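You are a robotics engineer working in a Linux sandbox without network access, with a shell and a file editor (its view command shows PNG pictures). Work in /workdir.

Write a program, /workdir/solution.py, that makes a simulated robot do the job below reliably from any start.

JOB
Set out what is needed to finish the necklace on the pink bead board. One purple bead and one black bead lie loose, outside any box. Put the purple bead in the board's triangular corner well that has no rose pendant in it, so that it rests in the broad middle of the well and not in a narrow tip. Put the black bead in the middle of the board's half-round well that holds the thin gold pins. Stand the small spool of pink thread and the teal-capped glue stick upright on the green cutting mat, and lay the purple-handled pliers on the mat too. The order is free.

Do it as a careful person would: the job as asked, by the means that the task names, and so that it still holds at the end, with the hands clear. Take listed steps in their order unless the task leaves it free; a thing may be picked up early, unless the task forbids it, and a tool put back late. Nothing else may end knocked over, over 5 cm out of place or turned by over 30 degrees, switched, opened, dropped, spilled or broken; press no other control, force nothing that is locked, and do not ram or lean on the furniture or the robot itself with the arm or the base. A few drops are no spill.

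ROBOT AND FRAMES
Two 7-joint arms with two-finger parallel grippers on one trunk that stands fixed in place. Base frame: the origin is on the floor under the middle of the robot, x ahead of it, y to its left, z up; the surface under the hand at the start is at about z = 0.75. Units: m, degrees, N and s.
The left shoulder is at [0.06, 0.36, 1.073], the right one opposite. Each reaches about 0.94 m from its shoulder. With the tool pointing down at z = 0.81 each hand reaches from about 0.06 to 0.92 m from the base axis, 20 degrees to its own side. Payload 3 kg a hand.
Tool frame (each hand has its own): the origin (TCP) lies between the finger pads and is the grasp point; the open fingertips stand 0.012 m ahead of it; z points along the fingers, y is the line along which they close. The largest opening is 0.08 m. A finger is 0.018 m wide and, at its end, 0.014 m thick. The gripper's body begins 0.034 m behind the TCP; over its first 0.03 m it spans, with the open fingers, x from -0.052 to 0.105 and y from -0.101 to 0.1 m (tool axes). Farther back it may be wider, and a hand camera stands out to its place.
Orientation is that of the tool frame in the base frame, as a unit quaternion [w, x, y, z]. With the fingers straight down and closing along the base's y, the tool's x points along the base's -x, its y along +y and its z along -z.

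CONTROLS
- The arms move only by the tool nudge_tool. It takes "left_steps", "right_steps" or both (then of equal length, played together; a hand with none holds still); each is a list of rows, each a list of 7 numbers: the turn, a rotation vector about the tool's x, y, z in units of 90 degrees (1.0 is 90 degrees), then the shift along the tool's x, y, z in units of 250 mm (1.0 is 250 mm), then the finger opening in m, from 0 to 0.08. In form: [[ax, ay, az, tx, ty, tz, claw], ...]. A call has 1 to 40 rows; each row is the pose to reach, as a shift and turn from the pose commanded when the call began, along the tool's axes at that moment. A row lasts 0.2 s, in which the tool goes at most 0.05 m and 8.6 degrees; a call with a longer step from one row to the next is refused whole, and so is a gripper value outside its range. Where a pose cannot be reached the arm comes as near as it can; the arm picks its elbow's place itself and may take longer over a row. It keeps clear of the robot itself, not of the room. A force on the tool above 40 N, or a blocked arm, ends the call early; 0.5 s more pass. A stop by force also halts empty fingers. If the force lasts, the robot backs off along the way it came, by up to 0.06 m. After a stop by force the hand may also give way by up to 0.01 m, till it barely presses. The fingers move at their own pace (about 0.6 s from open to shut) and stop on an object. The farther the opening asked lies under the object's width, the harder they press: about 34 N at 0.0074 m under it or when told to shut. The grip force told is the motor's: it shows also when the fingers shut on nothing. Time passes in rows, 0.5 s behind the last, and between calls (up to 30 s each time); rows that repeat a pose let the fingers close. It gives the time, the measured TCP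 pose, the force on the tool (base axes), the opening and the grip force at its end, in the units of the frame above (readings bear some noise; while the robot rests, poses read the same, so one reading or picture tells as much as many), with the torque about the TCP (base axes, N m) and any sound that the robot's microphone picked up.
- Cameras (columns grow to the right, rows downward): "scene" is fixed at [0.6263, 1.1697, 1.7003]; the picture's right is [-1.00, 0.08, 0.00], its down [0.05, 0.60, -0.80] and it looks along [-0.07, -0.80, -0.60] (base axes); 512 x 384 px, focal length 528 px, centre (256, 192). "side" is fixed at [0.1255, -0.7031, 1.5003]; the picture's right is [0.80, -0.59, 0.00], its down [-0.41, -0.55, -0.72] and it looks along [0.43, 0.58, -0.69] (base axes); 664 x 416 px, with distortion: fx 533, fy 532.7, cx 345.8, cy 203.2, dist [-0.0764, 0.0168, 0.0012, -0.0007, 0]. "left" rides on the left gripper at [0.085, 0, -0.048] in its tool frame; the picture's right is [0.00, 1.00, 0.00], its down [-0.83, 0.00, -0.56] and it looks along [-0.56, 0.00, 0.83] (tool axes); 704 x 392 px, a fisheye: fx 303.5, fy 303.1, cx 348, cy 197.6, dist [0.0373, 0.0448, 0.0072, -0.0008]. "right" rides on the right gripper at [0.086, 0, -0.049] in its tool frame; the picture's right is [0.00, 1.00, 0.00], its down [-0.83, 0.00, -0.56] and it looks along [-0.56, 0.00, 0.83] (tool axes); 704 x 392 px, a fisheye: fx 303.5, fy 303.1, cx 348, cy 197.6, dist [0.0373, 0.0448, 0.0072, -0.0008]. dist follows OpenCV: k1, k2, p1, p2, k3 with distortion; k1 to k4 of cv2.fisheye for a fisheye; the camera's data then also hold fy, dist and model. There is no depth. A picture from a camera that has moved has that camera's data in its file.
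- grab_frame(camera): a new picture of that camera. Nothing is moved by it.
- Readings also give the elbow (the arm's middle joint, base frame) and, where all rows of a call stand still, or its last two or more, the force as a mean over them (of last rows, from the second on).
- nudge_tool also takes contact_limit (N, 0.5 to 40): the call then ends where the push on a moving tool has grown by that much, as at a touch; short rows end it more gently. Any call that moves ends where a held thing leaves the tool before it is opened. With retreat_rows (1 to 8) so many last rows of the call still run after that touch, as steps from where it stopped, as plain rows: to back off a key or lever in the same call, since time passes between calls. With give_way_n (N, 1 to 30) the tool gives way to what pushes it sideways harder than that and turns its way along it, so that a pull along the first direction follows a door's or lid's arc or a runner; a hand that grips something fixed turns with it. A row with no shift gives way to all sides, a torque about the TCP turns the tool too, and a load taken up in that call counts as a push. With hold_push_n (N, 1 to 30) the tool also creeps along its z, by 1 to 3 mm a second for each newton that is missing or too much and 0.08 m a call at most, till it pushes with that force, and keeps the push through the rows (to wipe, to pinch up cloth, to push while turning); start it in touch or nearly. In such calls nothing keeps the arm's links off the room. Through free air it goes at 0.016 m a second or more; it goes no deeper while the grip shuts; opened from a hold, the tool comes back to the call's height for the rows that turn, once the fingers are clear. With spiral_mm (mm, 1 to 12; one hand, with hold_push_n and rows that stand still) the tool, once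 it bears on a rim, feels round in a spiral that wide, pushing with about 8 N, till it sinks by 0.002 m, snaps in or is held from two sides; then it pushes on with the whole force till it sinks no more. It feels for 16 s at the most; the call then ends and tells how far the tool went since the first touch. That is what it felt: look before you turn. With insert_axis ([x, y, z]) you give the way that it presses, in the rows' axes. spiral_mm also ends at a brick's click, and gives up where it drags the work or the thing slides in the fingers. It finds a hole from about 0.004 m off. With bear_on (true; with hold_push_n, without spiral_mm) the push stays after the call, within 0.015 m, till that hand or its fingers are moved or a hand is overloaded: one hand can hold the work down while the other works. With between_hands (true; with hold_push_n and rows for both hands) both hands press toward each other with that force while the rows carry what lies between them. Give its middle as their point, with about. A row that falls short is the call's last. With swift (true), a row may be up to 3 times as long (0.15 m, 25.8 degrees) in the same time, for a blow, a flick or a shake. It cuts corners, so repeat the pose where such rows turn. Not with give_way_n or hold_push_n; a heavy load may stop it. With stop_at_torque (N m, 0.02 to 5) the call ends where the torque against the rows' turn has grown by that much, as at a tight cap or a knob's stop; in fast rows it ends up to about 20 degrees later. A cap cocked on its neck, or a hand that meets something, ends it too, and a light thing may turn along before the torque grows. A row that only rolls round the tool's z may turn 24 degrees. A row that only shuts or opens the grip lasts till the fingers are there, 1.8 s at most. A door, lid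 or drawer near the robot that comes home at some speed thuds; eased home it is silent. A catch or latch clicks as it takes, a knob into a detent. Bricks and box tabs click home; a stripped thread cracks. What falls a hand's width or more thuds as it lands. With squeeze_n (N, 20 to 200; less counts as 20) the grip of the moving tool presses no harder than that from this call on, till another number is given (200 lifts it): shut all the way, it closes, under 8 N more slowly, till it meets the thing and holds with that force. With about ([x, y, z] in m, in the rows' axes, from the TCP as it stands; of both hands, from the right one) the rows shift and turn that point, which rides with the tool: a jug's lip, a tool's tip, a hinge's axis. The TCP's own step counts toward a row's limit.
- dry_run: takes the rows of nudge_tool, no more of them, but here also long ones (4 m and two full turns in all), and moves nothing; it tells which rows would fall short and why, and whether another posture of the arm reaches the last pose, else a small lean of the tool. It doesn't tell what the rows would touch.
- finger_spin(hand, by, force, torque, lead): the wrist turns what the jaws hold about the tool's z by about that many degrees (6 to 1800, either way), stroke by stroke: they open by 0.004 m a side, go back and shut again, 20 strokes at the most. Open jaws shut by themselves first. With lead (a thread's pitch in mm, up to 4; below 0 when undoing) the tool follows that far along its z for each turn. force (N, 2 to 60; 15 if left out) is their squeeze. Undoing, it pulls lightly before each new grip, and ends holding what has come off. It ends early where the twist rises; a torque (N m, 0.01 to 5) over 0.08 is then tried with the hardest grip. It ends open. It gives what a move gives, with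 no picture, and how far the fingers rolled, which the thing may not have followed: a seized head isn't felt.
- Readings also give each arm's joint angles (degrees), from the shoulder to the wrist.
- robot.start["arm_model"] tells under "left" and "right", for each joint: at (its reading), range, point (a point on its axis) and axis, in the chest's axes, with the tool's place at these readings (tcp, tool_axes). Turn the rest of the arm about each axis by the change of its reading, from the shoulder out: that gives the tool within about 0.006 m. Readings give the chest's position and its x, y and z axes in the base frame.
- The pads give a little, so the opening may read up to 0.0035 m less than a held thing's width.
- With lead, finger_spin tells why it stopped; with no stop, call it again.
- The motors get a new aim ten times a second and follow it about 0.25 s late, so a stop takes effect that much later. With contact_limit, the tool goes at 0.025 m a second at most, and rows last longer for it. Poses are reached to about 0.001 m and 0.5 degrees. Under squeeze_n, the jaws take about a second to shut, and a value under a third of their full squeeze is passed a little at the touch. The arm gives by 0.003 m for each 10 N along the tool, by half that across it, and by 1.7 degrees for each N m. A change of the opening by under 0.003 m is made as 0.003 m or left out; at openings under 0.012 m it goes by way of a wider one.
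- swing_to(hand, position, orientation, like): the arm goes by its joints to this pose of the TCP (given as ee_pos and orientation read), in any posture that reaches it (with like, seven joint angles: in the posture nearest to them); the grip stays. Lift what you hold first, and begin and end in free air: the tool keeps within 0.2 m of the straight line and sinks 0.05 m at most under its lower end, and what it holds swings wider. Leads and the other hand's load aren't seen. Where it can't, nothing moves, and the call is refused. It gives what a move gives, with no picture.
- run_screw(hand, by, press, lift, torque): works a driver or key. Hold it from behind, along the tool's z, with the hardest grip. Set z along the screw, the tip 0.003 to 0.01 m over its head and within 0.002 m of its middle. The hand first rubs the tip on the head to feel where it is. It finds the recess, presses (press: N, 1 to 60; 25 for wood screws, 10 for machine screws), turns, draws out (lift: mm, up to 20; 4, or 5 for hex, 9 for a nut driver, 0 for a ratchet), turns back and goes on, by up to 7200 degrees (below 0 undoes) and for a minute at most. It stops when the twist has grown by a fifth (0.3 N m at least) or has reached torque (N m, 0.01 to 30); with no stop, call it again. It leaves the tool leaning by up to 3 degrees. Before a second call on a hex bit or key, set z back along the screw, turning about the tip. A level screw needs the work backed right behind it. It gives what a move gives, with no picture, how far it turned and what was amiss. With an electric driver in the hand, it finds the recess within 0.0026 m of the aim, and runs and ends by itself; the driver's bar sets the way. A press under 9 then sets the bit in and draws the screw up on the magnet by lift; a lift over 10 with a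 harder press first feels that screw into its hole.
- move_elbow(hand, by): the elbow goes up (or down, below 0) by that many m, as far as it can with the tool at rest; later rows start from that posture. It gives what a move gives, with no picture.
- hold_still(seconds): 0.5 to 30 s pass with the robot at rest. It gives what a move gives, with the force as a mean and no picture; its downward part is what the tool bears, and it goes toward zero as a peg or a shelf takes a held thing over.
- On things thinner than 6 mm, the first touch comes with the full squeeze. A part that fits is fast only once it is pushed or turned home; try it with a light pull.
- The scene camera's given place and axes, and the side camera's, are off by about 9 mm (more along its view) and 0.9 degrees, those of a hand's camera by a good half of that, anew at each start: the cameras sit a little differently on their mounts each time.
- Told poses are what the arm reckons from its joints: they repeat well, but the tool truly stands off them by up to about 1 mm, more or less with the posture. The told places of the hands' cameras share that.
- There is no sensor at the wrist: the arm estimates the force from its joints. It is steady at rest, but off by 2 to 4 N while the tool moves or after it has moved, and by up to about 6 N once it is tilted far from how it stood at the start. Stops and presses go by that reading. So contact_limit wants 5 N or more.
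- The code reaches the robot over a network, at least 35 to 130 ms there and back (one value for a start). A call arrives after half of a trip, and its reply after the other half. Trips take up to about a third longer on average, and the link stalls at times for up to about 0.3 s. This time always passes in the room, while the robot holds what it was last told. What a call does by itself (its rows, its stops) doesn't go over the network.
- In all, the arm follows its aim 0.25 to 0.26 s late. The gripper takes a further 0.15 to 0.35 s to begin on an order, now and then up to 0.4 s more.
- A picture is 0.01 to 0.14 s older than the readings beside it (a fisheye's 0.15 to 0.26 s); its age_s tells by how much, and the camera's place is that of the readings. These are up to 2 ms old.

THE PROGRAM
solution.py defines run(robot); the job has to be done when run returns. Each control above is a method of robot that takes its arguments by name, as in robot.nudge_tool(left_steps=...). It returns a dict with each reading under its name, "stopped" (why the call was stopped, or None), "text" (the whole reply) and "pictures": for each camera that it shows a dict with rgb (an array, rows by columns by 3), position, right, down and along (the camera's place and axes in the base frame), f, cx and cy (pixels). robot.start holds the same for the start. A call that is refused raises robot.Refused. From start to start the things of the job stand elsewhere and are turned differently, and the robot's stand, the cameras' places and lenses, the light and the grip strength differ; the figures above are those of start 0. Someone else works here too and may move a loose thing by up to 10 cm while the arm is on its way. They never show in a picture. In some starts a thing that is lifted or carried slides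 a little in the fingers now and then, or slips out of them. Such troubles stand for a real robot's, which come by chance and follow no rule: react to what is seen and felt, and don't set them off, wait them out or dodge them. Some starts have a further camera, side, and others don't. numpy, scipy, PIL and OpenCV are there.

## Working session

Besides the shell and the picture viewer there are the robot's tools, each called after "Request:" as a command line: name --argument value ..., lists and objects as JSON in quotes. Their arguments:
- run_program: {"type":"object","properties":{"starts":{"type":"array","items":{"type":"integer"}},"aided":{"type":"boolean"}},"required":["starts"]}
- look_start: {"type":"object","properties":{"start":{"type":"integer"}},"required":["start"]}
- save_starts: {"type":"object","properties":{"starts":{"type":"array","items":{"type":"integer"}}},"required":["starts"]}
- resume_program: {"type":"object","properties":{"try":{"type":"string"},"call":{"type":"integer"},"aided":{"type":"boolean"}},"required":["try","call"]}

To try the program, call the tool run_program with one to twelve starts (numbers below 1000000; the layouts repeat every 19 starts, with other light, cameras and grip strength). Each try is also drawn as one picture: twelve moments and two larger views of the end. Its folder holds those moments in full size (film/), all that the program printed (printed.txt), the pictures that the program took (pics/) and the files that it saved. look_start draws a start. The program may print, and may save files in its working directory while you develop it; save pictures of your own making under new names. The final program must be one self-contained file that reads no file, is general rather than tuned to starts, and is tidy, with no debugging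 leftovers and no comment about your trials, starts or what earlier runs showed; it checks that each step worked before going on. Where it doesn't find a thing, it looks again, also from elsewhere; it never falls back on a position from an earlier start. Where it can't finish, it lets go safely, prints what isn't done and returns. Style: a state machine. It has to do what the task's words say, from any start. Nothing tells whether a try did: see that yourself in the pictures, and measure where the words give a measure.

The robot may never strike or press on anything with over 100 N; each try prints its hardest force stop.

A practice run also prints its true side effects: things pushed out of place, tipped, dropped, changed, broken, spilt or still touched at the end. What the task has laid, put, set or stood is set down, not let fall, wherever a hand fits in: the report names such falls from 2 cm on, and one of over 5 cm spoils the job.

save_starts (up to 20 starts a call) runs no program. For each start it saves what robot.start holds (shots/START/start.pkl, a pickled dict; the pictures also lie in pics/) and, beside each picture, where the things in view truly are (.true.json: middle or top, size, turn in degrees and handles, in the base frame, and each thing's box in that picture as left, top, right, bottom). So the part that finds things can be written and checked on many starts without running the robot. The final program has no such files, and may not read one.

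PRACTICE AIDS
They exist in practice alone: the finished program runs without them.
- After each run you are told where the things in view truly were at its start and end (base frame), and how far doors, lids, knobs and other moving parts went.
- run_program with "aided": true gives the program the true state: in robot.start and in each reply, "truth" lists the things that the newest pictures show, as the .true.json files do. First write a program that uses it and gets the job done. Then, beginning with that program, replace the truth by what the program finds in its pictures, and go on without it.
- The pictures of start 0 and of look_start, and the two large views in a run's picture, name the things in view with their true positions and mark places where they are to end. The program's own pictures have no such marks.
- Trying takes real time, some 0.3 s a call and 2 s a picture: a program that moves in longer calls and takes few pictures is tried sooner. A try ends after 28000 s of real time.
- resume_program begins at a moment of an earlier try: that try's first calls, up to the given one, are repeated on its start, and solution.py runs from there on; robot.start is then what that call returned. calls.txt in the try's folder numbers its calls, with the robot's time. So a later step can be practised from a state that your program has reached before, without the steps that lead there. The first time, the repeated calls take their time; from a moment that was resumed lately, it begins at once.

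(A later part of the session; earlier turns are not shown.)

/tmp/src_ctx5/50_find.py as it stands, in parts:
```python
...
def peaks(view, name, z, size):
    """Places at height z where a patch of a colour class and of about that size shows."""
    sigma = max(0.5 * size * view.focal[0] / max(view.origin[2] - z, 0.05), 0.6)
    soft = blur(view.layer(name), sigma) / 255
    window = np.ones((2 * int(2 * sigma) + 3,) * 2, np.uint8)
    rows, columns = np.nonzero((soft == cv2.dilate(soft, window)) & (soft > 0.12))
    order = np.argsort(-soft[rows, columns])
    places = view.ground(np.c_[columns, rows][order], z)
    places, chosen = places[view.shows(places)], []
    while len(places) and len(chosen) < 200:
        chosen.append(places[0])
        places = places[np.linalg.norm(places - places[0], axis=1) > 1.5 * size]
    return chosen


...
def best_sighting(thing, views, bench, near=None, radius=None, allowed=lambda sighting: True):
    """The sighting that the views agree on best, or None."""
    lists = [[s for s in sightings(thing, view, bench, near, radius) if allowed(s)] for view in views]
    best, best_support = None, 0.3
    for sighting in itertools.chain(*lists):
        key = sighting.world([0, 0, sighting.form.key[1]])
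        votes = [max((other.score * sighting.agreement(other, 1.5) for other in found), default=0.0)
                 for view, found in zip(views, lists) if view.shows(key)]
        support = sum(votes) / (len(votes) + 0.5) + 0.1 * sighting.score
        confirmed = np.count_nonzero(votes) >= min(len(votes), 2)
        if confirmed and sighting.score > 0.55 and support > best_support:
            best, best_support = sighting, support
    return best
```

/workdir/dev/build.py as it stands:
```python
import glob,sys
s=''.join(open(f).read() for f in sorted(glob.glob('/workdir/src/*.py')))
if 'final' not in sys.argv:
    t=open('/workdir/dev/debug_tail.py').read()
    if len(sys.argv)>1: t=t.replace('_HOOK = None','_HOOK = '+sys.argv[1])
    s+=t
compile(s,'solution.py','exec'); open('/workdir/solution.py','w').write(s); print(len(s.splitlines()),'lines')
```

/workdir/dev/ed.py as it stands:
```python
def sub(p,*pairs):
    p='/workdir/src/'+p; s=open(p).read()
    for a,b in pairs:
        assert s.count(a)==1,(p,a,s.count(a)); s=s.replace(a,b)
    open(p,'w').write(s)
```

```bash
cd /workdir && python - <<'E'
import sys; sys.path.insert(0,'dev')
from ed import sub
sub('50_find.py',
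('2 * int(2 * sigma) + 3','2 * int(sigma) + 3'),
('sighting.score > 0.55 and','sighting.score > 0.65 and'))
E
cd dev && python build.py '{"black":("offset",0.0115,0.0,0.013)}'
```

```text
1669 lines
```

Request:
run_program --starts '[72,80,62]' --aided true

```text
start 72: the program ran to its end; ended at 378 s after 198 calls; force stops 0; side effects: none; picture: runs/021_start72/film.png
truly, at the start (base frame, m): 8 mm purple pearl bead middle [0.455, -0.158, 0.754], turned -34.0 degrees; bead board corner well top [0.744, 0.008, 0.755], turned -90.0 degrees; 8 mm black pearl bead middle [0.441, -0.058, 0.754], turned 77.0 degrees; bead board pin well top [0.813, 0.092, 0.755], turned -90.0 degrees; thread spool middle [0.508, 0.103, 0.771], turned -32.0 degrees; cutting mat middle [0.868, 0.1, 0.751], turned -90.0 degrees; glue stick middle [0.56, 0.3, 0.79], turned -90.0 degrees; pliers middle [0.546, -0.305, 0.758], turned -53.0 degrees; glue stick cap middle [0.56, 0.3, 0.831], turned -90.0 degrees; rose pendant middle [0.73, 0.165, 0.769], turned -90.0 degrees; beading line spool middle [0.821, 0.316, 0.773], turned -90.0 degrees; ruler middle [0.8, -0.43, 0.751], turned 2.0 degrees; 4 mm gold ring lid middle [0.869, 0.241, 0.767], turned to -0.0 degrees (shut 0.0, open 105.0); bead design board middle [0.866, 0.093, 0.759], turned -90.0 degrees; 4 mm silver ring lid middle [0.869, 0.273, 0.767], turned to -0.0 degrees (shut 0.0, open 105.0); teaspoon middle [0.74, -0.5, 0.757], turned -5.0 degrees
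truly, at the end (base frame, m): bead board corner well top [0.744, 0.008, 0.755], turned -90.0 degrees; bead board pin well top [0.813, 0.092, 0.755], turned -90.0 degrees; thread spool middle [0.669, 0.179, 0.774], turned -33.0 degrees; cutting mat middle [0.868, 0.1, 0.751], turned -90.0 degrees; glue stick middle [0.682, 0.329, 0.793], turned -90.0 degrees; pliers middle [0.734, -0.135, 0.761], turned -45.0 degrees; glue stick cap middle [0.682, 0.329, 0.834], turned -90.0 degrees
truly, parts that move: 4 mm gold ring lid turns from 0 (shut) to 105 (open) degrees: -0 at the start, -0 to -0 on the way, -0 at the end; 4 mm silver ring lid turns from 0 (shut) to 105 (open) degrees: -0 at the start, -0 to -0 on the way, -0 at the end; bead organiser lid turns from 0 (shut) to 110 (open) degrees: -0 at the start, -0 to -0 on the way, -0 at the end; kitchen scale tare button slides from 0 (shut) to 2 (open) mm: -0 at the start, -0 to -0 on the way, -0 at the end; 5 mm gold ring lid turns from 0 (shut) to 105 (open) degrees: -0 at the start, -0 to -0 on the way, -0 at the end; 5 mm silver ring lid turns from 0 (shut) to 105 (open) degrees: -0 at the start, -0 to -0 on the way, -0 at the end; 6 mm gold ring lid turns from 0 (shut) to 105 (open) degrees: -0 at the start, -0 to -0 on the way, -0 at the end; 6 mm silver ring lid turns from 0 (shut) to 105 (open) degrees: -0 at the start, -0 to -0 on the way, -0 at the end
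pur [0.0, 0.0, 4.0]; bla [-2.0, -6.0, 4.0]; glu tilt 0 z 0.793; spo tilt 0 z 0.774; pli tilt 1 z 0.761
tries [1, 2, 1, 1, 1] calls 198 pictures 56 clock 378.0

start 80: the program ran to its end; ended at 354 s after 196 calls; force stops 0; side effects: none; picture: runs/021_start80/film.png
truly, at the start (base frame, m): 8 mm purple pearl bead middle [0.444, -0.183, 0.754], turned -90.0 degrees; bead board corner well top [0.744, 0.008, 0.755], turned -90.0 degrees; 8 mm black pearl bead middle [0.49, -0.035, 0.754], turned 99.0 degrees; bead board pin well top [0.813, 0.092, 0.755], turned -90.0 degrees; thread spool middle [0.624, 0.081, 0.771], turned 102.0 degrees; cutting mat middle [0.868, 0.1, 0.751], turned -90.0 degrees; glue stick middle [0.56, 0.3, 0.79], turned -90.0 degrees; pliers middle [0.664, -0.289, 0.758], turned -157.0 degrees; glue stick cap middle [0.56, 0.3, 0.831], turned -90.0 degrees; rose pendant middle [0.73, 0.165, 0.769], turned -90.0 degrees; beading line spool middle [0.821, 0.316, 0.773], turned -90.0 degrees; ruler middle [0.8, -0.43, 0.751], turned 2.0 degrees; teaspoon middle [0.74, -0.5, 0.757], turned -5.0 degrees; 4 mm silver ring lid middle [0.869, 0.273, 0.767], turned to -0.0 degrees (shut 0.0, open 105.0); 4 mm gold ring lid middle [0.869, 0.241, 0.767], turned to -0.0 degrees (shut 0.0, open 105.0); bead organiser lid middle [0.91, -0.167, 0.777], turned to -0.0 degrees (shut 0.0, open 110.0)
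truly, at the end (base frame, m): bead board corner well top [0.744, 0.008, 0.755], turned -90.0 degrees; bead board pin well top [0.813, 0.092, 0.755], turned -90.0 degrees; thread spool middle [0.67, 0.079, 0.774], turned 86.0 degrees; cutting mat middle [0.868, 0.1, 0.751], turned -90.0 degrees; glue stick middle [0.681, 0.329, 0.793], turned -90.0 degrees; pliers middle [0.73, -0.109, 0.761], turned 135.0 degrees; glue stick cap middle [0.681, 0.329, 0.834], turned -90.0 degrees
truly, parts that move: 4 mm silver ring lid turns from 0 (shut) to 105 (open) degrees: -0 at the start, -0 to -0 on the way, -0 at the end; 4 mm gold ring lid turns from 0 (shut) to 105 (open) degrees: -0 at the start, -0 to -0 on the way, -0 at the end; bead organiser lid turns from 0 (shut) to 110 (open) degrees: -0 at the start, -0 to -0 on the way, -0 at the end; kitchen scale tare button slides from 0 (shut) to 2 (open) mm: -0 at the start, -0 to -0 on the way, -0 at the end; 5 mm gold ring lid turns from 0 (shut) to 105 (open) degrees: -0 at the start, -0 to -0 on the way, -0 at the end; 5 mm silver ring lid turns from 0 (shut) to 105 (open) degrees: -0 at the start, -0 to -0 on the way, -0 at the end; 6 mm gold ring lid turns from 0 (shut) to 105 (open) degrees: -0 at the start, -0 to -0 on the way, -0 at the end; 6 mm silver ring lid turns from 0 (shut) to 105 (open) degrees: -0 at the start, -0 to -0 on the way, -0 at the end
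pur [1.0, -3.0, 4.0]; bla [2.0, 4.0, 5.0]; glu tilt 0 z 0.793; spo tilt 0 z 0.774; pli tilt 1 z 0.761
tries [1, 2, 1, 1, 1] calls 196 pictures 54 clock 354.1

start 62: the program ran to its end; ended at 411 s after 218 calls; force stops 0; side effects: none; picture: runs/021_start62/film.png
truly, at the start (base frame, m): 8 mm purple pearl bead middle [0.336, -0.068, 0.754], turned -112.0 degrees; bead board corner well top [0.644, 0.008, 0.755], turned -90.0 degrees; 8 mm black pearl bead middle [0.503, -0.327, 0.754], turned -48.0 degrees; bead board pin well top [0.713, 0.092, 0.755], turned -90.0 degrees; thread spool middle [0.364, 0.156, 0.771], turned 66.0 degrees; cutting mat middle [0.768, 0.1, 0.751], turned -90.0 degrees; glue stick middle [0.46, 0.3, 0.79], turned -90.0 degrees; pliers middle [0.34, -0.262, 0.758], turned 30.0 degrees; glue stick cap middle [0.46, 0.3, 0.831], turned -90.0 degrees; ruler middle [0.7, -0.43, 0.751], turned 2.0 degrees; rose pendant middle [0.63, 0.165, 0.769], turned -90.0 degrees; teaspoon middle [0.64, -0.5, 0.757], turned -5.0 degrees; beading line spool middle [0.721, 0.316, 0.773], turned -90.0 degrees; bead organiser lid middle [0.81, -0.167, 0.777], turned to -0.0 degrees (shut 0.0, open 110.0); bead organiser box middle [0.81, -0.168, 0.764], turned -89.0 degrees; 4 mm silver ring lid middle [0.769, 0.273, 0.767], turned to -0.0 degrees (shut 0.0, open 105.0)
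truly, at the end (base frame, m): bead board corner well top [0.645, 0.008, 0.755], turned -90.0 degrees; bead board pin well top [0.715, 0.093, 0.755], turned -90.0 degrees; thread spool middle [0.571, 0.13, 0.774], turned 66.0 degrees; cutting mat middle [0.768, 0.1, 0.751], turned -90.0 degrees; glue stick middle [0.581, 0.28, 0.793], turned -90.0 degrees; pliers middle [0.657, -0.108, 0.761], turned 15.0 degrees; glue stick cap middle [0.581, 0.28, 0.834], turned -90.0 degrees; kitchen scale tare button middle [0.609, -0.746, 0.769], slid to -0.0 (shut 0.0, open 0.002); teaspoon middle [0.64, -0.5, 0.757], turned -5.0 degrees; microfibre cloth middle [0.658, 0.633, 0.753], its own corners [[0.553, 0.731, 0.754], [0.558, 0.534, 0.753], [0.756, 0.538, 0.753], [0.752, 0.735, 0.754]], 100% lying open; ruler middle [0.7, -0.43, 0.751], turned 2.0 degrees; kitchen scale middle [0.7, -0.7, 0.759], turned -96.0 degrees
truly, parts that move: bead organiser lid turns from 0 (shut) to 110 (open) degrees: -0 at the start, -0 to -0 on the way, -0 at the end; 4 mm silver ring lid turns from 0 (shut) to 105 (open) degrees: -0 at the start, -0 to -0 on the way, -0 at the end; kitchen scale tare button slides from 0 (shut) to 2 (open) mm: -0 at the start, -0 to -0 on the way, -0 at the end; 4 mm gold ring lid turns from 0 (shut) to 105 (open) degrees: -0 at the start, -0 to -0 on the way, -0 at the end; 5 mm gold ring lid turns from 0 (shut) to 105 (open) degrees: -0 at the start, -0 to -0 on the way, -0 at the end; 5 mm silver ring lid turns from 0 (shut) to 105 (open) degrees: -0 at the start, -0 to -0 on the way, -0 at the end; 6 mm silver ring lid turns from 0 (shut) to 105 (open) degrees: -0 at the start, -0 to -0 on the way, -0 at the end; 6 mm gold ring lid turns from 0 (shut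) to 105 (open) degrees: -0 at the start, -0 to -0 on the way, -0 at the end
pur [-2.0, -1.0, 4.0]; bla [0.0, 0.0, 4.0]; glu tilt 0 z 0.793; spo tilt 0 z 0.774; pli tilt 1 z 0.761
tries [1, 1, 1, 1, 3] calls 218 pictures 57 clock 411.0
```

```bash
cd /workdir && python dev/brief.py 021 | cut -c1-170; for s in 62 80; do echo "=== $s"; awk '/^PLAN black/{p=1} /^REVIEW/{p=0} p' runs/021_start$s/log.txt | grep -v picture | sed -e 's/ J \[[^]]*\]//' | grep -E "^[A-Z]|plan |spot |stopped|HOOK|deviation" | cut -c1-175; done
```

```text
== 021_start62 pur [-2.0, -1.0, 4.0]; bla [0.0, 0.0, 4.0]; glu tilt 0 z 0.793; spo tilt 0 z 0.774; pli tilt 1 z 0.761 | tries [1, 1, 1, 1, 3] calls 218 pictures 57 clock 
   L330 CHECK black bead -> PLAN cpu 0.8
   L378 CHECK black bead -> PLAN cpu 0.9
== 021_start72 pur [0.0, 0.0, 4.0]; bla [-2.0, -6.0, 4.0]; glu tilt 0 z 0.793; spo tilt 0 z 0.774; pli tilt 1 z 0.761 | tries [1, 2, 1, 1, 1] calls 198 pictures 56 clock 
   L126 GRASP pliers -> CHOOSE cpu 0.0
   L135 FIND pliers spot pliers 2 views: (5, [0.5097, -0.3137, 0.75], -26.0, 0.93) err [6.2, 17.6]
   L140 FIND pliers spot pliers 2 views: (5, [0.5091, -0.3137, 0.75], -26.0, 0.92) err [5.6, 17.6]
== 021_start80 pur [1.0, -3.0, 4.0]; bla [2.0, 4.0, 5.0]; glu tilt 0 z 0.793; spo tilt 0 z 0.774; pli tilt 1 z 0.761 | tries [1, 2, 1, 1, 1] calls 196 pictures 54 clock 3
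   L131 CARRY pliers #71 t=130.2 r n=20 [0.6798, -0.2467, 0.7797] w 0.0 F [-0.5, -1.8, -0.1] J [5, 39, 4, 107, -5, 33, 8]  stopped in row 5 (right hand): the held thing l
   L132 CARRY pliers slide [-2.1, 7.5, 7.2] 1 -> [10.5, -17.4, 21.7] 1
   L135 CARRY pliers -> CHOOSE cpu 0.0
=== 62
PLAN black bead
  plan right pick [0.504, -0.3269, 0.7624, -15.0, 0.0] put [0.7117, 0.092, 0.7723, 15.0, 14.0] level 0.7994 open 0.022 goal [0.7136, 0.0925, 0.755] 0.0 cost 12.3
APPROACH black bead
GRASP black bead
   #141 t=266.0 r n=11 [0.5048, -0.327, 0.7624] w 0.0217 F [-0.5, -0.8, -0.5] guard stopped in row 8 (right hand): the force on the tool changed by as much as was asked; the c
LIFT black bead
  HOOK ('offset', 0.0115, 0.0, 0.013)
CARRY black bead
SET_DOWN black bead
CHECK black bead
  spot black bead 2 views: (0, [0.7248, 0.0915, 0.755], 0.0, 0.87) err [0.8, -0.5]
PLAN black bead
  plan left pick [0.7198, 0.0915, 0.7689, 0.0, 0.0] put [0.7079, 0.0918, 0.77, 0.0, 0.0] level 0.7959 open 0.022 goal [0.7129, 0.0918, 0.755] 0.0 cost 15.4
APPROACH black bead
GRASP black bead
   #162 t=311.9 l n=11 [0.721, 0.0918, 0.7689] w 0.0225 F [0.5, -0.6, 2.2] guard stopped in row 11 (left hand): the force on the tool changed by as much as was asked; the comm
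LIFT black bead
CARRY black bead
SET_DOWN black bead
   #168 t=323.1 l n=12 [0.7076, 0.0914, 0.769] w 0.0063 F [-0.1, -0.4, 2.0] guard stopped in row 11 (left hand): the force on the tool changed by as much as was asked; the com
CHECK black bead
  spot black bead 2 views: (0, [0.7258, 0.0899, 0.755], 0.0, 0.82) err [-0.2, -1.1]
PLAN black bead
  plan left pick [0.7208, 0.0899, 0.7689, 0.0, 0.0] put [0.7108, 0.0929, 0.7718, 0.0, -14.0] level 0.7969 open 0.022 goal [0.7132, 0.0929, 0.755] 0.0 cost 19.2
APPROACH black bead
GRASP black bead
   #182 t=347.0 l n=11 [0.7214, 0.0897, 0.769] w 0.022 F [-0.3, 0.3, 2.4] guard stopped in row 10 (left hand): the force on the tool changed by as much as was asked; the comma
LIFT black bead
CARRY black bead
SET_DOWN black bead
   #188 t=358.9 l n=12 [0.7103, 0.093, 0.7701] w 0.0063 F [0.9, 1.4, 1.6] guard stopped in row 12 (left hand): the force on the tool changed by as much as was asked; the comma
CHECK black bead
  spot black bead 2 views: (0, [0.714, 0.0927, 0.755], 0.0, 0.97) err [-1.0, -0.3]
CHOOSE black bead
=== 80
PLAN black bead
  plan left pick [0.4901, -0.0344, 0.7624, -30.0, 0.0] put [0.8112, 0.0925, 0.7718, 0.0, 14.0] level 0.8213 open 0.022 goal [0.8132, 0.0925, 0.755] 0.0 cost 15.9
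APPROACH black bead
GRASP black bead
   #159 t=287.9 l n=11 [0.4904, -0.034, 0.762] w 0.0216 F [-1.1, 0.0, 0.4] guard stopped in row 11 (left hand): the force on the tool changed by as much as was asked; the comm
LIFT black bead
  HOOK ('offset', 0.0115, 0.0, 0.013)
CARRY black bead
SET_DOWN black bead
CHECK black bead
  spot black bead 2 views: (0, [0.8167, 0.0951, 0.755], 0.0, 0.99) err [1.7, -0.9]
CHOOSE black bead
```

```bash
cd /workdir && sed -n 340,372p runs/021_start62/log.txt | sed -e 's/ J \[[^]]*\]//' | cut -c1-140; echo ...; awk '/^SET_DOWN black/{p=1} /^CHECK/{p=0} p' runs/016_start47/log.txt runs/016_start50/log.txt runs/013_start41/log.txt | sed -e 's/ J \[[^]]*\]//' | cut -c1-120; for r in 016_start47 016_start50 013_start41; do grep "spot black" runs/$r/log.txt | tail -2; done
```

```text
GRASP black bead
   #160 t=307.7 l n=2 [0.7204, 0.0917, 0.7763] w 0.0225 F [-0.3, 0.3, 1.5] guard  
   #161 t=309.1 l n=4 [0.7206, 0.0918, 0.7714] w 0.0225 F [0.4, -1.0, 1.7] guard  
   #162 t=311.9 l n=11 [0.721, 0.0918, 0.7689] w 0.0225 F [0.5, -0.6, 2.2] guard stopped in row 11 (left hand): the force on the tool change
   #163 t=314.5 l n=5 [0.721, 0.0918, 0.769] w 0.0063 F [0.7, -0.6, 1.8]   
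  -> LIFT cpu 0.1
LIFT black bead
      truth 8 mm black pearl bead [0.724, 0.091, 0.786] yaw -18.0 tilt 25
   #164 t=316.4 l n=6 [0.7198, 0.0912, 0.7954] w 0.0063 F [0.7, 0.3, 0.9]   
      inhand black bead [-4.2, -0.2, 9.4] tilt 25
  -> CARRY cpu 0.0
CARRY black bead
      truth 8 mm black pearl bead [0.711, 0.091, 0.784] yaw -18.0 tilt 25
   #165 t=317.6 l n=3 [0.7068, 0.0917, 0.7939] w 0.0063 F [0.5, 0.2, 0.3]   
      inhand black bead [-4.2, -0.7, 9.9] tilt 25
  -> SET_DOWN cpu 0.0
SET_DOWN black bead
      truth 8 mm black pearl bead [0.711, 0.091, 0.767] yaw -18.0 tilt 25
   #166 t=318.9 l n=1 [0.7071, 0.0916, 0.777] w 0.0063 F [0.6, -0.5, 1.8] guard  
      inhand black bead [-3.9, -0.6, 10.0] tilt 25
      truth 8 mm black pearl bead [0.711, 0.091, 0.762] yaw -18.0 tilt 25
   #167 t=320.3 l n=4 [0.707, 0.0916, 0.7716] w 0.0063 F [0.7, -0.7, 2.1] guard  
      inhand black bead [-4.0, -0.6, 9.6] tilt 25
      truth 8 mm black pearl bead [0.711, 0.091, 0.759] yaw -18.0 tilt 26
   #168 t=323.1 l n=12 [0.7076, 0.0914, 0.769] w 0.0063 F [-0.1, -0.4, 2.0] guard stopped in row 11 (left hand): the force on the tool chang
      inhand black bead [-3.4, -0.4, 10.0] tilt 26
   #169 t=324.7 l n=5 [0.7076, 0.0914, 0.769] w 0.0063 F [-0.1, -0.5, 1.8]   
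      inhand black bead [-3.4, -0.4, 10.0] tilt 26
      truth 8 mm black pearl bead [0.726, 0.091, 0.759] yaw -132.0 tilt 135
   #170 t=326.5 l n=5 [0.7076, 0.0914, 0.7691] w 0.0152 F [0.0, -0.3, 1.8]   
      inhand black bead [-18.4, -0.5, 10.1] tilt 135
  -> CHECK cpu 0.1
CHECK black bead
...
SET_DOWN black bead
      truth 8 mm black pearl bead [0.812, 0.043, 0.772] yaw -180.0 tilt 14
   #184 t=334.2 l n=1 [0.8102, 0.0426, 0.7796] w 0.0065 F [0.5, 1.1, 1.6] guard  
      inhand black bead [0.3, 0.8, 7.8] tilt 14
      truth 8 mm black pearl bead [0.812, 0.043, 0.767] yaw -180.0 tilt 14
   #185 t=335.5 l n=4 [0.8105, 0.0425, 0.7747] w 0.0065 F [0.0, 1.3, 1.8] guard  
      inhand black bead [0.6, 0.9, 7.8] tilt 14
      truth 8 mm black pearl bead [0.812, 0.043, 0.762] yaw -180.0 tilt 14
   #186 t=338.5 l n=12 [0.8109, 0.0425, 0.7692] w 0.0065 F [-2.1, 1.7, 4.4] guard  
      inhand black bead [0.8, 0.7, 7.2] tilt 14
      truth 8 mm black pearl bead [0.824, 0.043, 0.759] yaw 61.0 tilt 115
   #187 t=340.2 l n=5 [0.8111, 0.0421, 0.769] w 0.0152 F [0.1, 0.5, 4.5]   
      inhand black bead [-9.4, 4.1, 12.7] tilt 115
  -> CHECK cpu 0.1
SET_DOWN black bead
      truth 8 mm black pearl bead [0.761, 0.042, 0.773] yaw -172.0 tilt 14
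   #147 t=285.3 r n=1 [0.7595, 0.0408, 0.78] w 0.0063 F [-1.1, 1.1, 1.6] guard  
      inhand black bead [0.0, 0.8, 7.2] tilt 14
      truth 8 mm black pearl bead [0.761, 0.042, 0.767] yaw -172.0 tilt 14
   #148 t=286.7 r n=4 [0.7592, 0.0406, 0.7744] w 0.0063 F [-0.8, 1.2, 1.5] guard  
      inhand black bead [-0.2, 0.9, 7.7] tilt 14
      truth 8 mm black pearl bead [0.762, 0.042, 0.762] yaw -172.0 tilt 14
   #149 t=289.7 r n=12 [0.7604, 0.0414, 0.7694] w 0.0063 F [-0.1, 1.0, 3.9] guard  
      inhand black bead [0.2, 0.2, 7.6] tilt 14
      truth 8 mm black pearl bead [0.756, 0.044, 0.759] yaw -93.0 tilt 85
   #150 t=291.7 r n=5 [0.76, 0.0409, 0.7692] w 0.0153 F [-0.1, 1.0, 4.6]   
      inhand black bead [5.5, 4.1, 9.1] tilt 85
  -> CHECK cpu 0.0
SET_DOWN black bead
      truth 8 mm black pearl bead [0.762, 0.042, 0.771] yaw -153.0 tilt 15
   #213 t=394.7 r n=1 [0.7602, 0.0413, 0.7791] w 0.0064 F [-0.7, -0.4, -0.3] guard  
      inhand black bead [0.1, 0.2, 8.3] tilt 15
      truth 8 mm black pearl bead [0.762, 0.042, 0.766] yaw -153.0 tilt 15
   #214 t=396.1 r n=4 [0.7602, 0.0418, 0.7741] w 0.0064 F [-0.7, -0.4, -0.5] guard  
      inhand black bead [0.2, -0.3, 8.3] tilt 15
      truth 8 mm black pearl bead [0.763, 0.042, 0.762] yaw -153.0 tilt 15
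   #215 t=399.0 r n=12 [0.7607, 0.042, 0.7705] w 0.0064 F [-0.3, -0.3, 4.2] guard  
      inhand black bead [-0.1, -0.6, 8.8] tilt 15
      truth 8 mm black pearl bead [0.756, 0.041, 0.759] yaw -152.0 tilt 82
   #216 t=401.2 r n=5 [0.7602, 0.0421, 0.7707] w 0.0154 F [-0.4, -0.9, -0.4]   
      inhand black bead [7.0, 0.0, 10.3] tilt 82
  -> CHECK cpu 0.0
  spot black bead 2 views: (0, [0.8251, 0.041, 0.755], 0.0, 0.75) err [1.1, -2.0]
  spot black bead 2 views: (0, [0.8249, 0.0404, 0.755], 0.0, 0.76) err [0.9, -2.6]
  spot black bead 2 views: (0, [0.7551, 0.0431, 0.755], 0.0, 1.0) err [-0.9, -0.9]
  spot black bead 2 views: (0, [0.7565, 0.0448, 0.755], 0.0, 1.0) err [0.5, 0.8]
  spot black bead 2 views: (0, [0.755, 0.0413, 0.755], 0.0, 1.0) err [-1.0, 0.3]
  spot black bead 2 views: (0, [0.756, 0.0421, 0.755], 0.0, 1.0) err [0.0, 1.1]
```

```bash
cd /workdir/dev && python build.py final && cp ../solution.py final_v2.py && cd .. && grep -n "truth\|pickle\|open(\|_HOOK" solution.py; awk 'length > 109' solution.py | wc -l; md5sum solution.py
```

```text
1571 lines
0
422df2c360ba714c2c233f9537d8eb96  solution.py
```

Request:
run_program --starts '[1013,1014,1015,1016,1017,1018]'

```text
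start 1013: the program ran to its end; ended at 318 s after 176 calls; force stops 0; side effects: none; picture: runs/022_start1013/film.png
truly, at the start (base frame, m): bead board corner well top [0.694, -0.092, 0.755], turned -90.0 degrees; 8 mm black pearl bead middle [0.492, -0.053, 0.754], turned 51.0 degrees; bead board pin well top [0.763, -0.007, 0.755], turned -90.0 degrees; thread spool middle [0.413, 0.075, 0.771], turned 76.0 degrees; cutting mat middle [0.818, 0.0, 0.751], turned -90.0 degrees; glue stick middle [0.51, 0.2, 0.79], turned -90.0 degrees; pliers middle [0.37, -0.193, 0.758], turned 53.0 degrees; glue stick cap middle [0.51, 0.2, 0.831], turned -90.0 degrees; rose pendant middle [0.68, 0.066, 0.769], turned -90.0 degrees; beading line spool middle [0.771, 0.216, 0.773], turned -90.0 degrees; bead organiser lid middle [0.86, -0.267, 0.777], turned to -0.0 degrees (shut 0.0, open 110.0); 4 mm silver ring lid middle [0.819, 0.173, 0.767], turned to -0.0 degrees (shut 0.0, open 105.0); 4 mm gold ring lid middle [0.819, 0.141, 0.767], turned to -0.0 degrees (shut 0.0, open 105.0); bead organiser box middle [0.86, -0.268, 0.764], turned -89.0 degrees; ruler middle [0.75, -0.53, 0.751], turned 2.0 degrees; 5 mm silver ring lid middle [0.839, 0.174, 0.767], turned to -0.0 degrees (shut 0.0, open 105.0)
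truly, at the end (base frame, m): bead board corner well top [0.694, -0.092, 0.755], turned -90.0 degrees; bead board pin well top [0.763, -0.007, 0.755], turned -90.0 degrees; thread spool middle [0.619, 0.061, 0.774], turned 45.0 degrees; cutting mat middle [0.818, 0.0, 0.751], turned -90.0 degrees; glue stick middle [0.629, 0.21, 0.793], turned -90.0 degrees; pliers middle [0.704, -0.228, 0.761], turned 30.0 degrees; microfibre cloth middle [0.708, 0.533, 0.753], its own corners [[0.603, 0.631, 0.754], [0.607, 0.434, 0.753], [0.806, 0.438, 0.753], [0.801, 0.635, 0.754]], 100% lying open; teaspoon middle [0.69, -0.6, 0.757], turned -5.0 degrees; gift box middle [0.69, 0.7, 0.764], turned -84.0 degrees
truly, parts that move: bead organiser lid turns from 0 (shut) to 110 (open) degrees: -0 at the start, -0 to -0 on the way, -0 at the end; 4 mm silver ring lid turns from 0 (shut) to 105 (open) degrees: -0 at the start, -0 to -0 on the way, -0 at the end; 4 mm gold ring lid turns from 0 (shut) to 105 (open) degrees: -0 at the start, -0 to -0 on the way, -0 at the end; 5 mm silver ring lid turns from 0 (shut) to 105 (open) degrees: -0 at the start, -0 to -0 on the way, -0 at the end; 5 mm gold ring lid turns from 0 (shut) to 105 (open) degrees: -0 at the start, -0 to -0 on the way, -0 at the end; 6 mm gold ring lid turns from 0 (shut) to 105 (open) degrees: -0 at the start, -0 to -0 on the way, -0 at the end; 6 mm silver ring lid turns from 0 (shut) to 105 (open) degrees: -0 at the start, -0 to -0 on the way, -0 at the end

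start 1014: the program ran to its end; ended at 341 s after 181 calls; force stops 0; side effects: none; picture: runs/022_start1014/film.png
truly, at the start (base frame, m): 8 mm purple pearl bead middle [0.483, 0.148, 0.754], turned 73.0 degrees; bead board corner well top [0.644, -0.042, 0.755], turned -90.0 degrees; 8 mm black pearl bead middle [0.55, -0.357, 0.754], turned 123.0 degrees; bead board pin well top [0.713, 0.042, 0.755], turned -90.0 degrees; thread spool middle [0.366, 0.019, 0.771], turned 59.0 degrees; cutting mat middle [0.768, 0.05, 0.751], turned -90.0 degrees; glue stick middle [0.46, 0.25, 0.79], turned -90.0 degrees; pliers middle [0.326, -0.142, 0.758], turned -84.0 degrees; glue stick cap middle [0.46, 0.25, 0.831], turned -90.0 degrees; beading line spool middle [0.721, 0.266, 0.773], turned -90.0 degrees; rose pendant middle [0.63, 0.115, 0.769], turned -90.0 degrees; 4 mm silver ring lid middle [0.769, 0.223, 0.767], turned to -0.0 degrees (shut 0.0, open 105.0); 4 mm gold ring lid middle [0.769, 0.191, 0.767], turned to -0.0 degrees (shut 0.0, open 105.0); 5 mm silver ring lid middle [0.79, 0.224, 0.767], turned to -0.0 degrees (shut 0.0, open 105.0); 5 mm gold ring lid middle [0.79, 0.19, 0.767], turned to -0.0 degrees (shut 0.0, open 105.0); 6 mm silver ring lid middle [0.809, 0.224, 0.767], turned to -0.0 degrees (shut 0.0, open 105.0)
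truly, at the end (base frame, m): bead board corner well top [0.644, -0.042, 0.755], turned -90.0 degrees; bead board pin well top [0.713, 0.042, 0.755], turned -90.0 degrees; thread spool middle [0.581, 0.189, 0.774], turned 74.0 degrees; cutting mat middle [0.768, 0.05, 0.751], turned -90.0 degrees; glue stick middle [0.62, 0.32, 0.793], turned -90.0 degrees; pliers middle [0.629, -0.16, 0.761], turned 135.0 degrees; glue stick cap middle [0.62, 0.32, 0.834], turned -90.0 degrees; microfibre cloth middle [0.658, 0.583, 0.753], its own corners [[0.553, 0.681, 0.754], [0.558, 0.484, 0.753], [0.756, 0.488, 0.753], [0.752, 0.685, 0.754]], 100% lying open; teaspoon middle [0.64, -0.55, 0.757], turned -5.0 degrees; kitchen scale tare button middle [0.609, -0.796, 0.769], slid to -0.0 (shut 0.0, open 0.002); gift box middle [0.64, 0.75, 0.764], turned -84.0 degrees; ruler middle [0.7, -0.48, 0.751], turned 2.0 degrees
truly, parts that move: 4 mm silver ring lid turns from 0 (shut) to 105 (open) degrees: -0 at the start, -0 to -0 on the way, -0 at the end; 4 mm gold ring lid turns from 0 (shut) to 105 (open) degrees: -0 at the start, -0 to -0 on the way, -0 at the end; 5 mm silver ring lid turns from 0 (shut) to 105 (open) degrees: -0 at the start, -0 to -0 on the way, -0 at the end; 5 mm gold ring lid turns from 0 (shut) to 105 (open) degrees: -0 at the start, -0 to -0 on the way, -0 at the end; 6 mm silver ring lid turns from 0 (shut) to 105 (open) degrees: -0 at the start, -0 to -0 on the way, -0 at the end; bead organiser lid turns from 0 (shut) to 110 (open) degrees: -0 at the start, -0 to -0 on the way, -0 at the end; kitchen scale tare button slides from 0 (shut) to 2 (open) mm: -0 at the start, -0 to -0 on the way, -0 at the end; 6 mm gold ring lid turns from 0 (shut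) to 105 (open) degrees: -0 at the start, -0 to -0 on the way, -0 at the end

start 1015: the program ran to its end; ended at 356 s after 194 calls; force stops 0; side effects: none; picture: runs/022_start1015/film.png
truly, at the start (base frame, m): bead board corner well top [0.694, 0.008, 0.755], turned -90.0 degrees; bead board pin well top [0.763, 0.092, 0.755], turned -90.0 degrees; thread spool middle [0.569, 0.15, 0.771], turned 163.0 degrees; cutting mat middle [0.818, 0.1, 0.751], turned -90.0 degrees; glue stick middle [0.51, 0.3, 0.79], turned -90.0 degrees; pliers middle [0.381, -0.1, 0.758], turned 81.0 degrees; glue stick cap middle [0.51, 0.3, 0.831], turned -90.0 degrees; rose pendant middle [0.68, 0.165, 0.769], turned -90.0 degrees; beading line spool middle [0.771, 0.316, 0.773], turned -90.0 degrees; ruler middle [0.75, -0.43, 0.751], turned 2.0 degrees
truly, at the end (base frame, m): 8 mm purple pearl bead middle [0.696, 0.008, 0.759], turned -40.0 degrees; bead board corner well top [0.694, 0.008, 0.755], turned -90.0 degrees; 8 mm black pearl bead middle [0.765, 0.094, 0.76], turned -167.0 degrees; bead board pin well top [0.763, 0.092, 0.755], turned -90.0 degrees; thread spool middle [0.631, 0.24, 0.774], turned 163.0 degrees; cutting mat middle [0.818, 0.1, 0.751], turned -90.0 degrees; glue stick middle [0.63, 0.368, 0.793], turned -90.0 degrees; pliers middle [0.703, -0.119, 0.761], turned 30.0 degrees; glue stick cap middle [0.63, 0.368, 0.834], turned -90.0 degrees; kitchen scale tare button middle [0.659, -0.746, 0.769], slid to -0.0 (shut 0.0, open 0.002); teaspoon middle [0.69, -0.5, 0.757], turned -5.0 degrees; microfibre cloth middle [0.708, 0.633, 0.753], its own corners [[0.603, 0.731, 0.754], [0.608, 0.534, 0.753], [0.806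, 0.538, 0.753], [0.802, 0.735, 0.754]], 100% lying open
truly, parts that move: bead organiser lid turns from 0 (shut) to 110 (open) degrees: -0 at the start, -0 to -0 on the way, -0 at the end; 4 mm gold ring lid turns from 0 (shut) to 105 (open) degrees: -0 at the start, -0 to -0 on the way, -0 at the end; kitchen scale tare button slides from 0 (shut) to 2 (open) mm: -0 at the start, -0 to -0 on the way, -0 at the end; 5 mm gold ring lid turns from 0 (shut) to 105 (open) degrees: -0 at the start, -0 to -0 on the way, -0 at the end; 4 mm silver ring lid turns from 0 (shut) to 105 (open) degrees: -0 at the start, -0 to -0 on the way, -0 at the end; 6 mm gold ring lid turns from 0 (shut) to 105 (open) degrees: -0 at the start, -0 to -0 on the way, -0 at the end; 5 mm silver ring lid turns from 0 (shut) to 105 (open) degrees: -0 at the start, -0 to -0 on the way, -0 at the end; 6 mm silver ring lid turns from 0 (shut) to 105 (open) degrees: -0 at the start, -0 to -0 on the way, -0 at the end

start 1016: the program ran to its end; ended at 353 s after 185 calls; force stops 0; side effects: none; picture: runs/022_start1016/film.png
truly, at the start (base frame, m): 8 mm purple pearl bead middle [0.612, -0.112, 0.754], turned -40.0 degrees; bead board corner well top [0.744, -0.042, 0.755], turned -90.0 degrees; 8 mm black pearl bead middle [0.437, -0.11, 0.754], turned 150.0 degrees; bead board pin well top [0.813, 0.042, 0.755], turned -90.0 degrees; thread spool middle [0.514, 0.206, 0.771], turned 91.0 degrees; cutting mat middle [0.868, 0.05, 0.751], turned -90.0 degrees; glue stick middle [0.56, 0.25, 0.79], turned -90.0 degrees; pliers middle [0.692, -0.374, 0.758], turned 165.0 degrees; glue stick cap middle [0.56, 0.25, 0.831], turned -90.0 degrees; rose pendant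 middle [0.73, 0.115, 0.769], turned -90.0 degrees; beading line spool middle [0.821, 0.266, 0.773], turned -90.0 degrees; 4 mm silver ring lid middle [0.869, 0.223, 0.767], turned to -0.0 degrees (shut 0.0, open 105.0); 4 mm gold ring lid middle [0.869, 0.191, 0.767], turned to -0.0 degrees (shut 0.0, open 105.0); 5 mm silver ring lid middle [0.89, 0.224, 0.767], turned to -0.0 degrees (shut 0.0, open 105.0); 5 mm gold ring lid middle [0.89, 0.19, 0.767], turned to -0.0 degrees (shut 0.0, open 105.0); bead design board middle [0.866, 0.043, 0.759], turned -90.0 degrees
truly, at the end (base frame, m): bead board corner well top [0.744, -0.041, 0.755], turned -90.0 degrees; bead board pin well top [0.814, 0.043, 0.755], turned -90.0 degrees; thread spool middle [0.679, 0.191, 0.774], turned 75.0 degrees; cutting mat middle [0.868, 0.05, 0.751], turned -90.0 degrees; glue stick middle [0.699, 0.321, 0.793], turned -90.0 degrees; pliers middle [0.764, -0.179, 0.761], turned 30.0 degrees; glue stick cap middle [0.699, 0.321, 0.834], turned -90.0 degrees
truly, parts that move: 4 mm silver ring lid turns from 0 (shut) to 105 (open) degrees: -0 at the start, -0 to -0 on the way, -0 at the end; 4 mm gold ring lid turns from 0 (shut) to 105 (open) degrees: -0 at the start, -0 to -0 on the way, -0 at the end; 5 mm silver ring lid turns from 0 (shut) to 105 (open) degrees: -0 at the start, -0 to -0 on the way, -0 at the end; 5 mm gold ring lid turns from 0 (shut) to 105 (open) degrees: -0 at the start, -0 to -0 on the way, -0 at the end; bead organiser lid turns from 0 (shut) to 110 (open) degrees: -0 at the start, -0 to -0 on the way, -0 at the end; 6 mm gold ring lid turns from 0 (shut) to 105 (open) degrees: -0 at the start, -0 to -0 on the way, -0 at the end; 6 mm silver ring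 lid turns from 0 (shut) to 105 (open) degrees: -0 at the start, -0 to -0 on the way, -0 at the end

start 1017: the program ran to its end; ended at 375 s after 192 calls; force stops 0; side effects: none; picture: runs/022_start1017/film.png
truly, at the start (base frame, m): 8 mm purple pearl bead middle [0.559, -0.048, 0.754], turned -8.0 degrees; bead board corner well top [0.694, 0.008, 0.755], turned -90.0 degrees; 8 mm black pearl bead middle [0.57, -0.214, 0.754], turned -94.0 degrees; bead board pin well top [0.763, 0.092, 0.755], turned -90.0 degrees; thread spool middle [0.423, 0.161, 0.771], turned -43.0 degrees; cutting mat middle [0.818, 0.1, 0.751], turned -90.0 degrees; glue stick middle [0.51, 0.3, 0.79], turned -90.0 degrees; pliers middle [0.371, -0.419, 0.758], turned 55.0 degrees; glue stick cap middle [0.51, 0.3, 0.831], turned -90.0 degrees; rose pendant middle [0.68, 0.165, 0.769], turned -90.0 degrees; beading line spool middle [0.771, 0.316, 0.773], turned -90.0 degrees; 4 mm silver ring lid middle [0.819, 0.273, 0.767], turned to -0.0 degrees (shut 0.0, open 105.0); 4 mm gold ring lid middle [0.819, 0.241, 0.767], turned to -0.0 degrees (shut 0.0, open 105.0); 5 mm silver ring lid middle [0.84, 0.274, 0.767], turned to -0.0 degrees (shut 0.0, open 105.0); 5 mm gold ring lid middle [0.84, 0.24, 0.767], turned to -0.0 degrees (shut 0.0, open 105.0); 6 mm silver ring lid middle [0.859, 0.274, 0.767], turned to -0.0 degrees (shut 0.0, open 105.0)
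truly, at the end (base frame, m): bead board corner well top [0.694, 0.008, 0.755], turned -90.0 degrees; bead board pin well top [0.763, 0.092, 0.755], turned -90.0 degrees; thread spool middle [0.621, 0.13, 0.774], turned -43.0 degrees; cutting mat middle [0.818, 0.1, 0.751], turned -90.0 degrees; glue stick middle [0.632, 0.33, 0.793], turned -90.0 degrees; pliers middle [0.713, -0.127, 0.761], turned 31.0 degrees; glue stick cap middle [0.632, 0.33, 0.834], turned -90.0 degrees; teaspoon middle [0.69, -0.5, 0.757], turned -5.0 degrees; microfibre cloth middle [0.708, 0.633, 0.753], its own corners [[0.603, 0.731, 0.754], [0.608, 0.534, 0.753], [0.806, 0.538, 0.753], [0.802, 0.735, 0.754]], 100% lying open
truly, parts that move: 4 mm silver ring lid turns from 0 (shut) to 105 (open) degrees: -0 at the start, -0 to -0 on the way, -0 at the end; 4 mm gold ring lid turns from 0 (shut) to 105 (open) degrees: -0 at the start, -0 to -0 on the way, -0 at the end; 5 mm silver ring lid turns from 0 (shut) to 105 (open) degrees: -0 at the start, -0 to -0 on the way, -0 at the end; 5 mm gold ring lid turns from 0 (shut) to 105 (open) degrees: -0 at the start, -0 to -0 on the way, -0 at the end; 6 mm silver ring lid turns from 0 (shut) to 105 (open) degrees: -0 at the start, -0 to -0 on the way, -0 at the end; bead organiser lid turns from 0 (shut) to 110 (open) degrees: -0 at the start, -0 to -0 on the way, -0 at the end; kitchen scale tare button slides from 0 (shut) to 2 (open) mm: -0 at the start, -0 to -0 on the way, -0 at the end; 6 mm gold ring lid turns from 0 (shut) to 105 (open) degrees: -0 at the start, -0 to -0 on the way, -0 at the end

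start 1018: the program ran to its end; ended at 357 s after 180 calls; force stops 0; side effects: none; picture: runs/022_start1018/film.png
truly, at the start (base frame, m): 8 mm purple pearl bead middle [0.423, 0.126, 0.754], turned 123.0 degrees; bead board corner well top [0.694, -0.042, 0.755], turned -90.0 degrees; 8 mm black pearl bead middle [0.558, -0.003, 0.754], turned 124.0 degrees; bead board pin well top [0.763, 0.042, 0.755], turned -90.0 degrees; thread spool middle [0.388, 0.039, 0.771], turned 110.0 degrees; cutting mat middle [0.818, 0.05, 0.751], turned -90.0 degrees; glue stick middle [0.51, 0.25, 0.79], turned -90.0 degrees; pliers middle [0.526, -0.386, 0.758], turned 23.0 degrees; glue stick cap middle [0.51, 0.25, 0.831], turned -90.0 degrees; beading line spool middle [0.771, 0.266, 0.773], turned -90.0 degrees; rose pendant middle [0.68, 0.115, 0.769], turned -90.0 degrees; 4 mm silver ring lid middle [0.819, 0.223, 0.767], turned to -0.0 degrees (shut 0.0, open 105.0); 4 mm gold ring lid middle [0.819, 0.191, 0.767], turned to -0.0 degrees (shut 0.0, open 105.0); 5 mm silver ring lid middle [0.84, 0.224, 0.767], turned to -0.0 degrees (shut 0.0, open 105.0); 5 mm gold ring lid middle [0.84, 0.19, 0.767], turned to -0.0 degrees (shut 0.0, open 105.0); 6 mm silver ring lid middle [0.859, 0.224, 0.767], turned to -0.0 degrees (shut 0.0, open 105.0)
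truly, at the end (base frame, m): bead board corner well top [0.694, -0.042, 0.755], turned -90.0 degrees; bead board pin well top [0.763, 0.042, 0.755], turned -90.0 degrees; thread spool middle [0.62, 0.091, 0.774], turned 109.0 degrees; cutting mat middle [0.818, 0.05, 0.751], turned -90.0 degrees; glue stick middle [0.631, 0.229, 0.793], turned -90.0 degrees; pliers middle [0.704, -0.179, 0.761], turned 31.0 degrees; teaspoon middle [0.69, -0.55, 0.757], turned -5.0 degrees; microfibre cloth middle [0.708, 0.583, 0.753], its own corners [[0.603, 0.681, 0.754], [0.608, 0.484, 0.753], [0.806, 0.488, 0.753], [0.802, 0.685, 0.754]], 100% lying open
truly, parts that move: 4 mm silver ring lid turns from 0 (shut) to 105 (open) degrees: -0 at the start, -0 to -0 on the way, -0 at the end; 4 mm gold ring lid turns from 0 (shut) to 105 (open) degrees: -0 at the start, -0 to -0 on the way, -0 at the end; 5 mm silver ring lid turns from 0 (shut) to 105 (open) degrees: -0 at the start, -0 to -0 on the way, -0 at the end; 5 mm gold ring lid turns from 0 (shut) to 105 (open) degrees: -0 at the start, -0 to -0 on the way, -0 at the end; 6 mm silver ring lid turns from 0 (shut) to 105 (open) degrees: -0 at the start, -0 to -0 on the way, -0 at the end; bead organiser lid turns from 0 (shut) to 110 (open) degrees: -0 at the start, -0 to -0 on the way, -0 at the end; 6 mm gold ring lid turns from 0 (shut) to 105 (open) degrees: -0 at the start, -0 to -0 on the way, -0 at the end
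```

```bash
cd /workdir && for d in runs/022_*; do echo "$d: printed=[$(cat $d/printed.txt)] pics=$(( $(ls $d/pics | wc -l) / 2 - 4 ))"; done; python dev/wells.py 022 && cp view/t.png view/wells022.png
```

```text
runs/022_start1013: printed=[] pics=51
runs/022_start1014: printed=[] pics=51
runs/022_start1015: printed=[] pics=56
runs/022_start1016: printed=[] pics=51
runs/022_start1017: printed=[] pics=56
runs/022_start1018: printed=[] pics=51
start1013 corner [0.695, -0.092] off [0.6, -0.9] pins [0.763, -0.007] off [-0.6, 3.9]
start1014 corner [0.646, -0.043] off [-1.5, 1.4] pins [0.714, 0.043] off [7.2, -2.4]
start1015 corner [0.696, 0.009] off [1.4, 1.4] pins [0.765, 0.094] off [1.4, 1.9]
start1016 corner [0.746, -0.042] off [1.9, 0.4] pins [0.815, 0.043] off [5.8, -5.1]
start1017 corner [0.693, 0.007] off [-0.1, 0.1] pins [0.762, 0.093] off [1.9, 2.6]
start1018 corner [0.694, -0.043] off [-0.8, 1.8] pins [0.763, 0.043] off [-0.8, -2.9]
```

View /workdir/view/wells022.png

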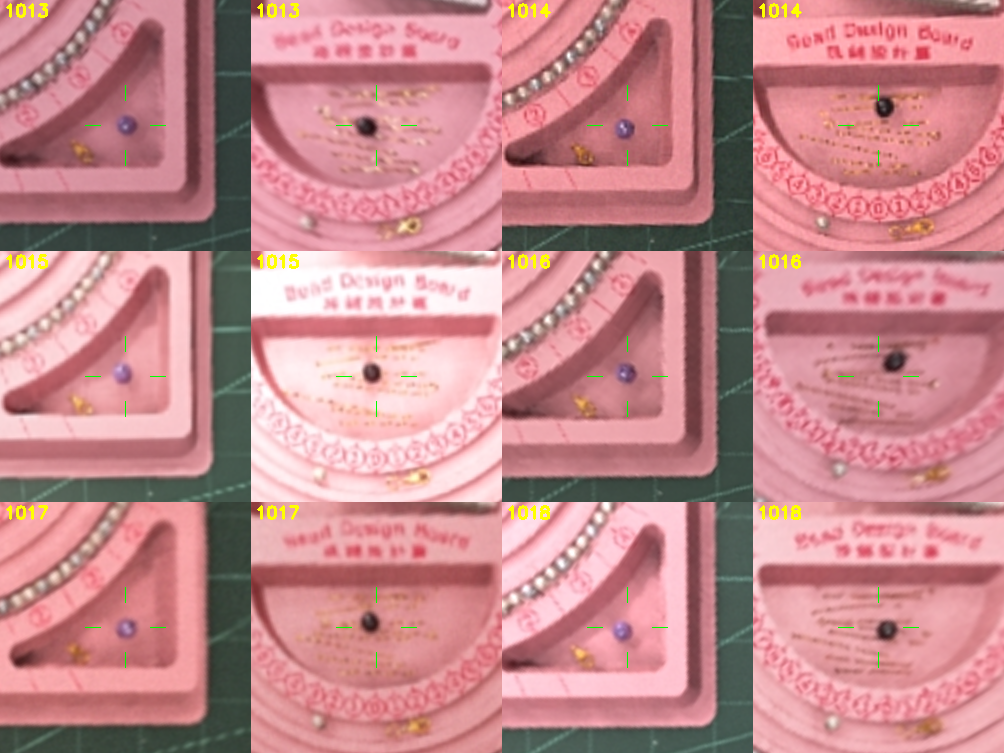

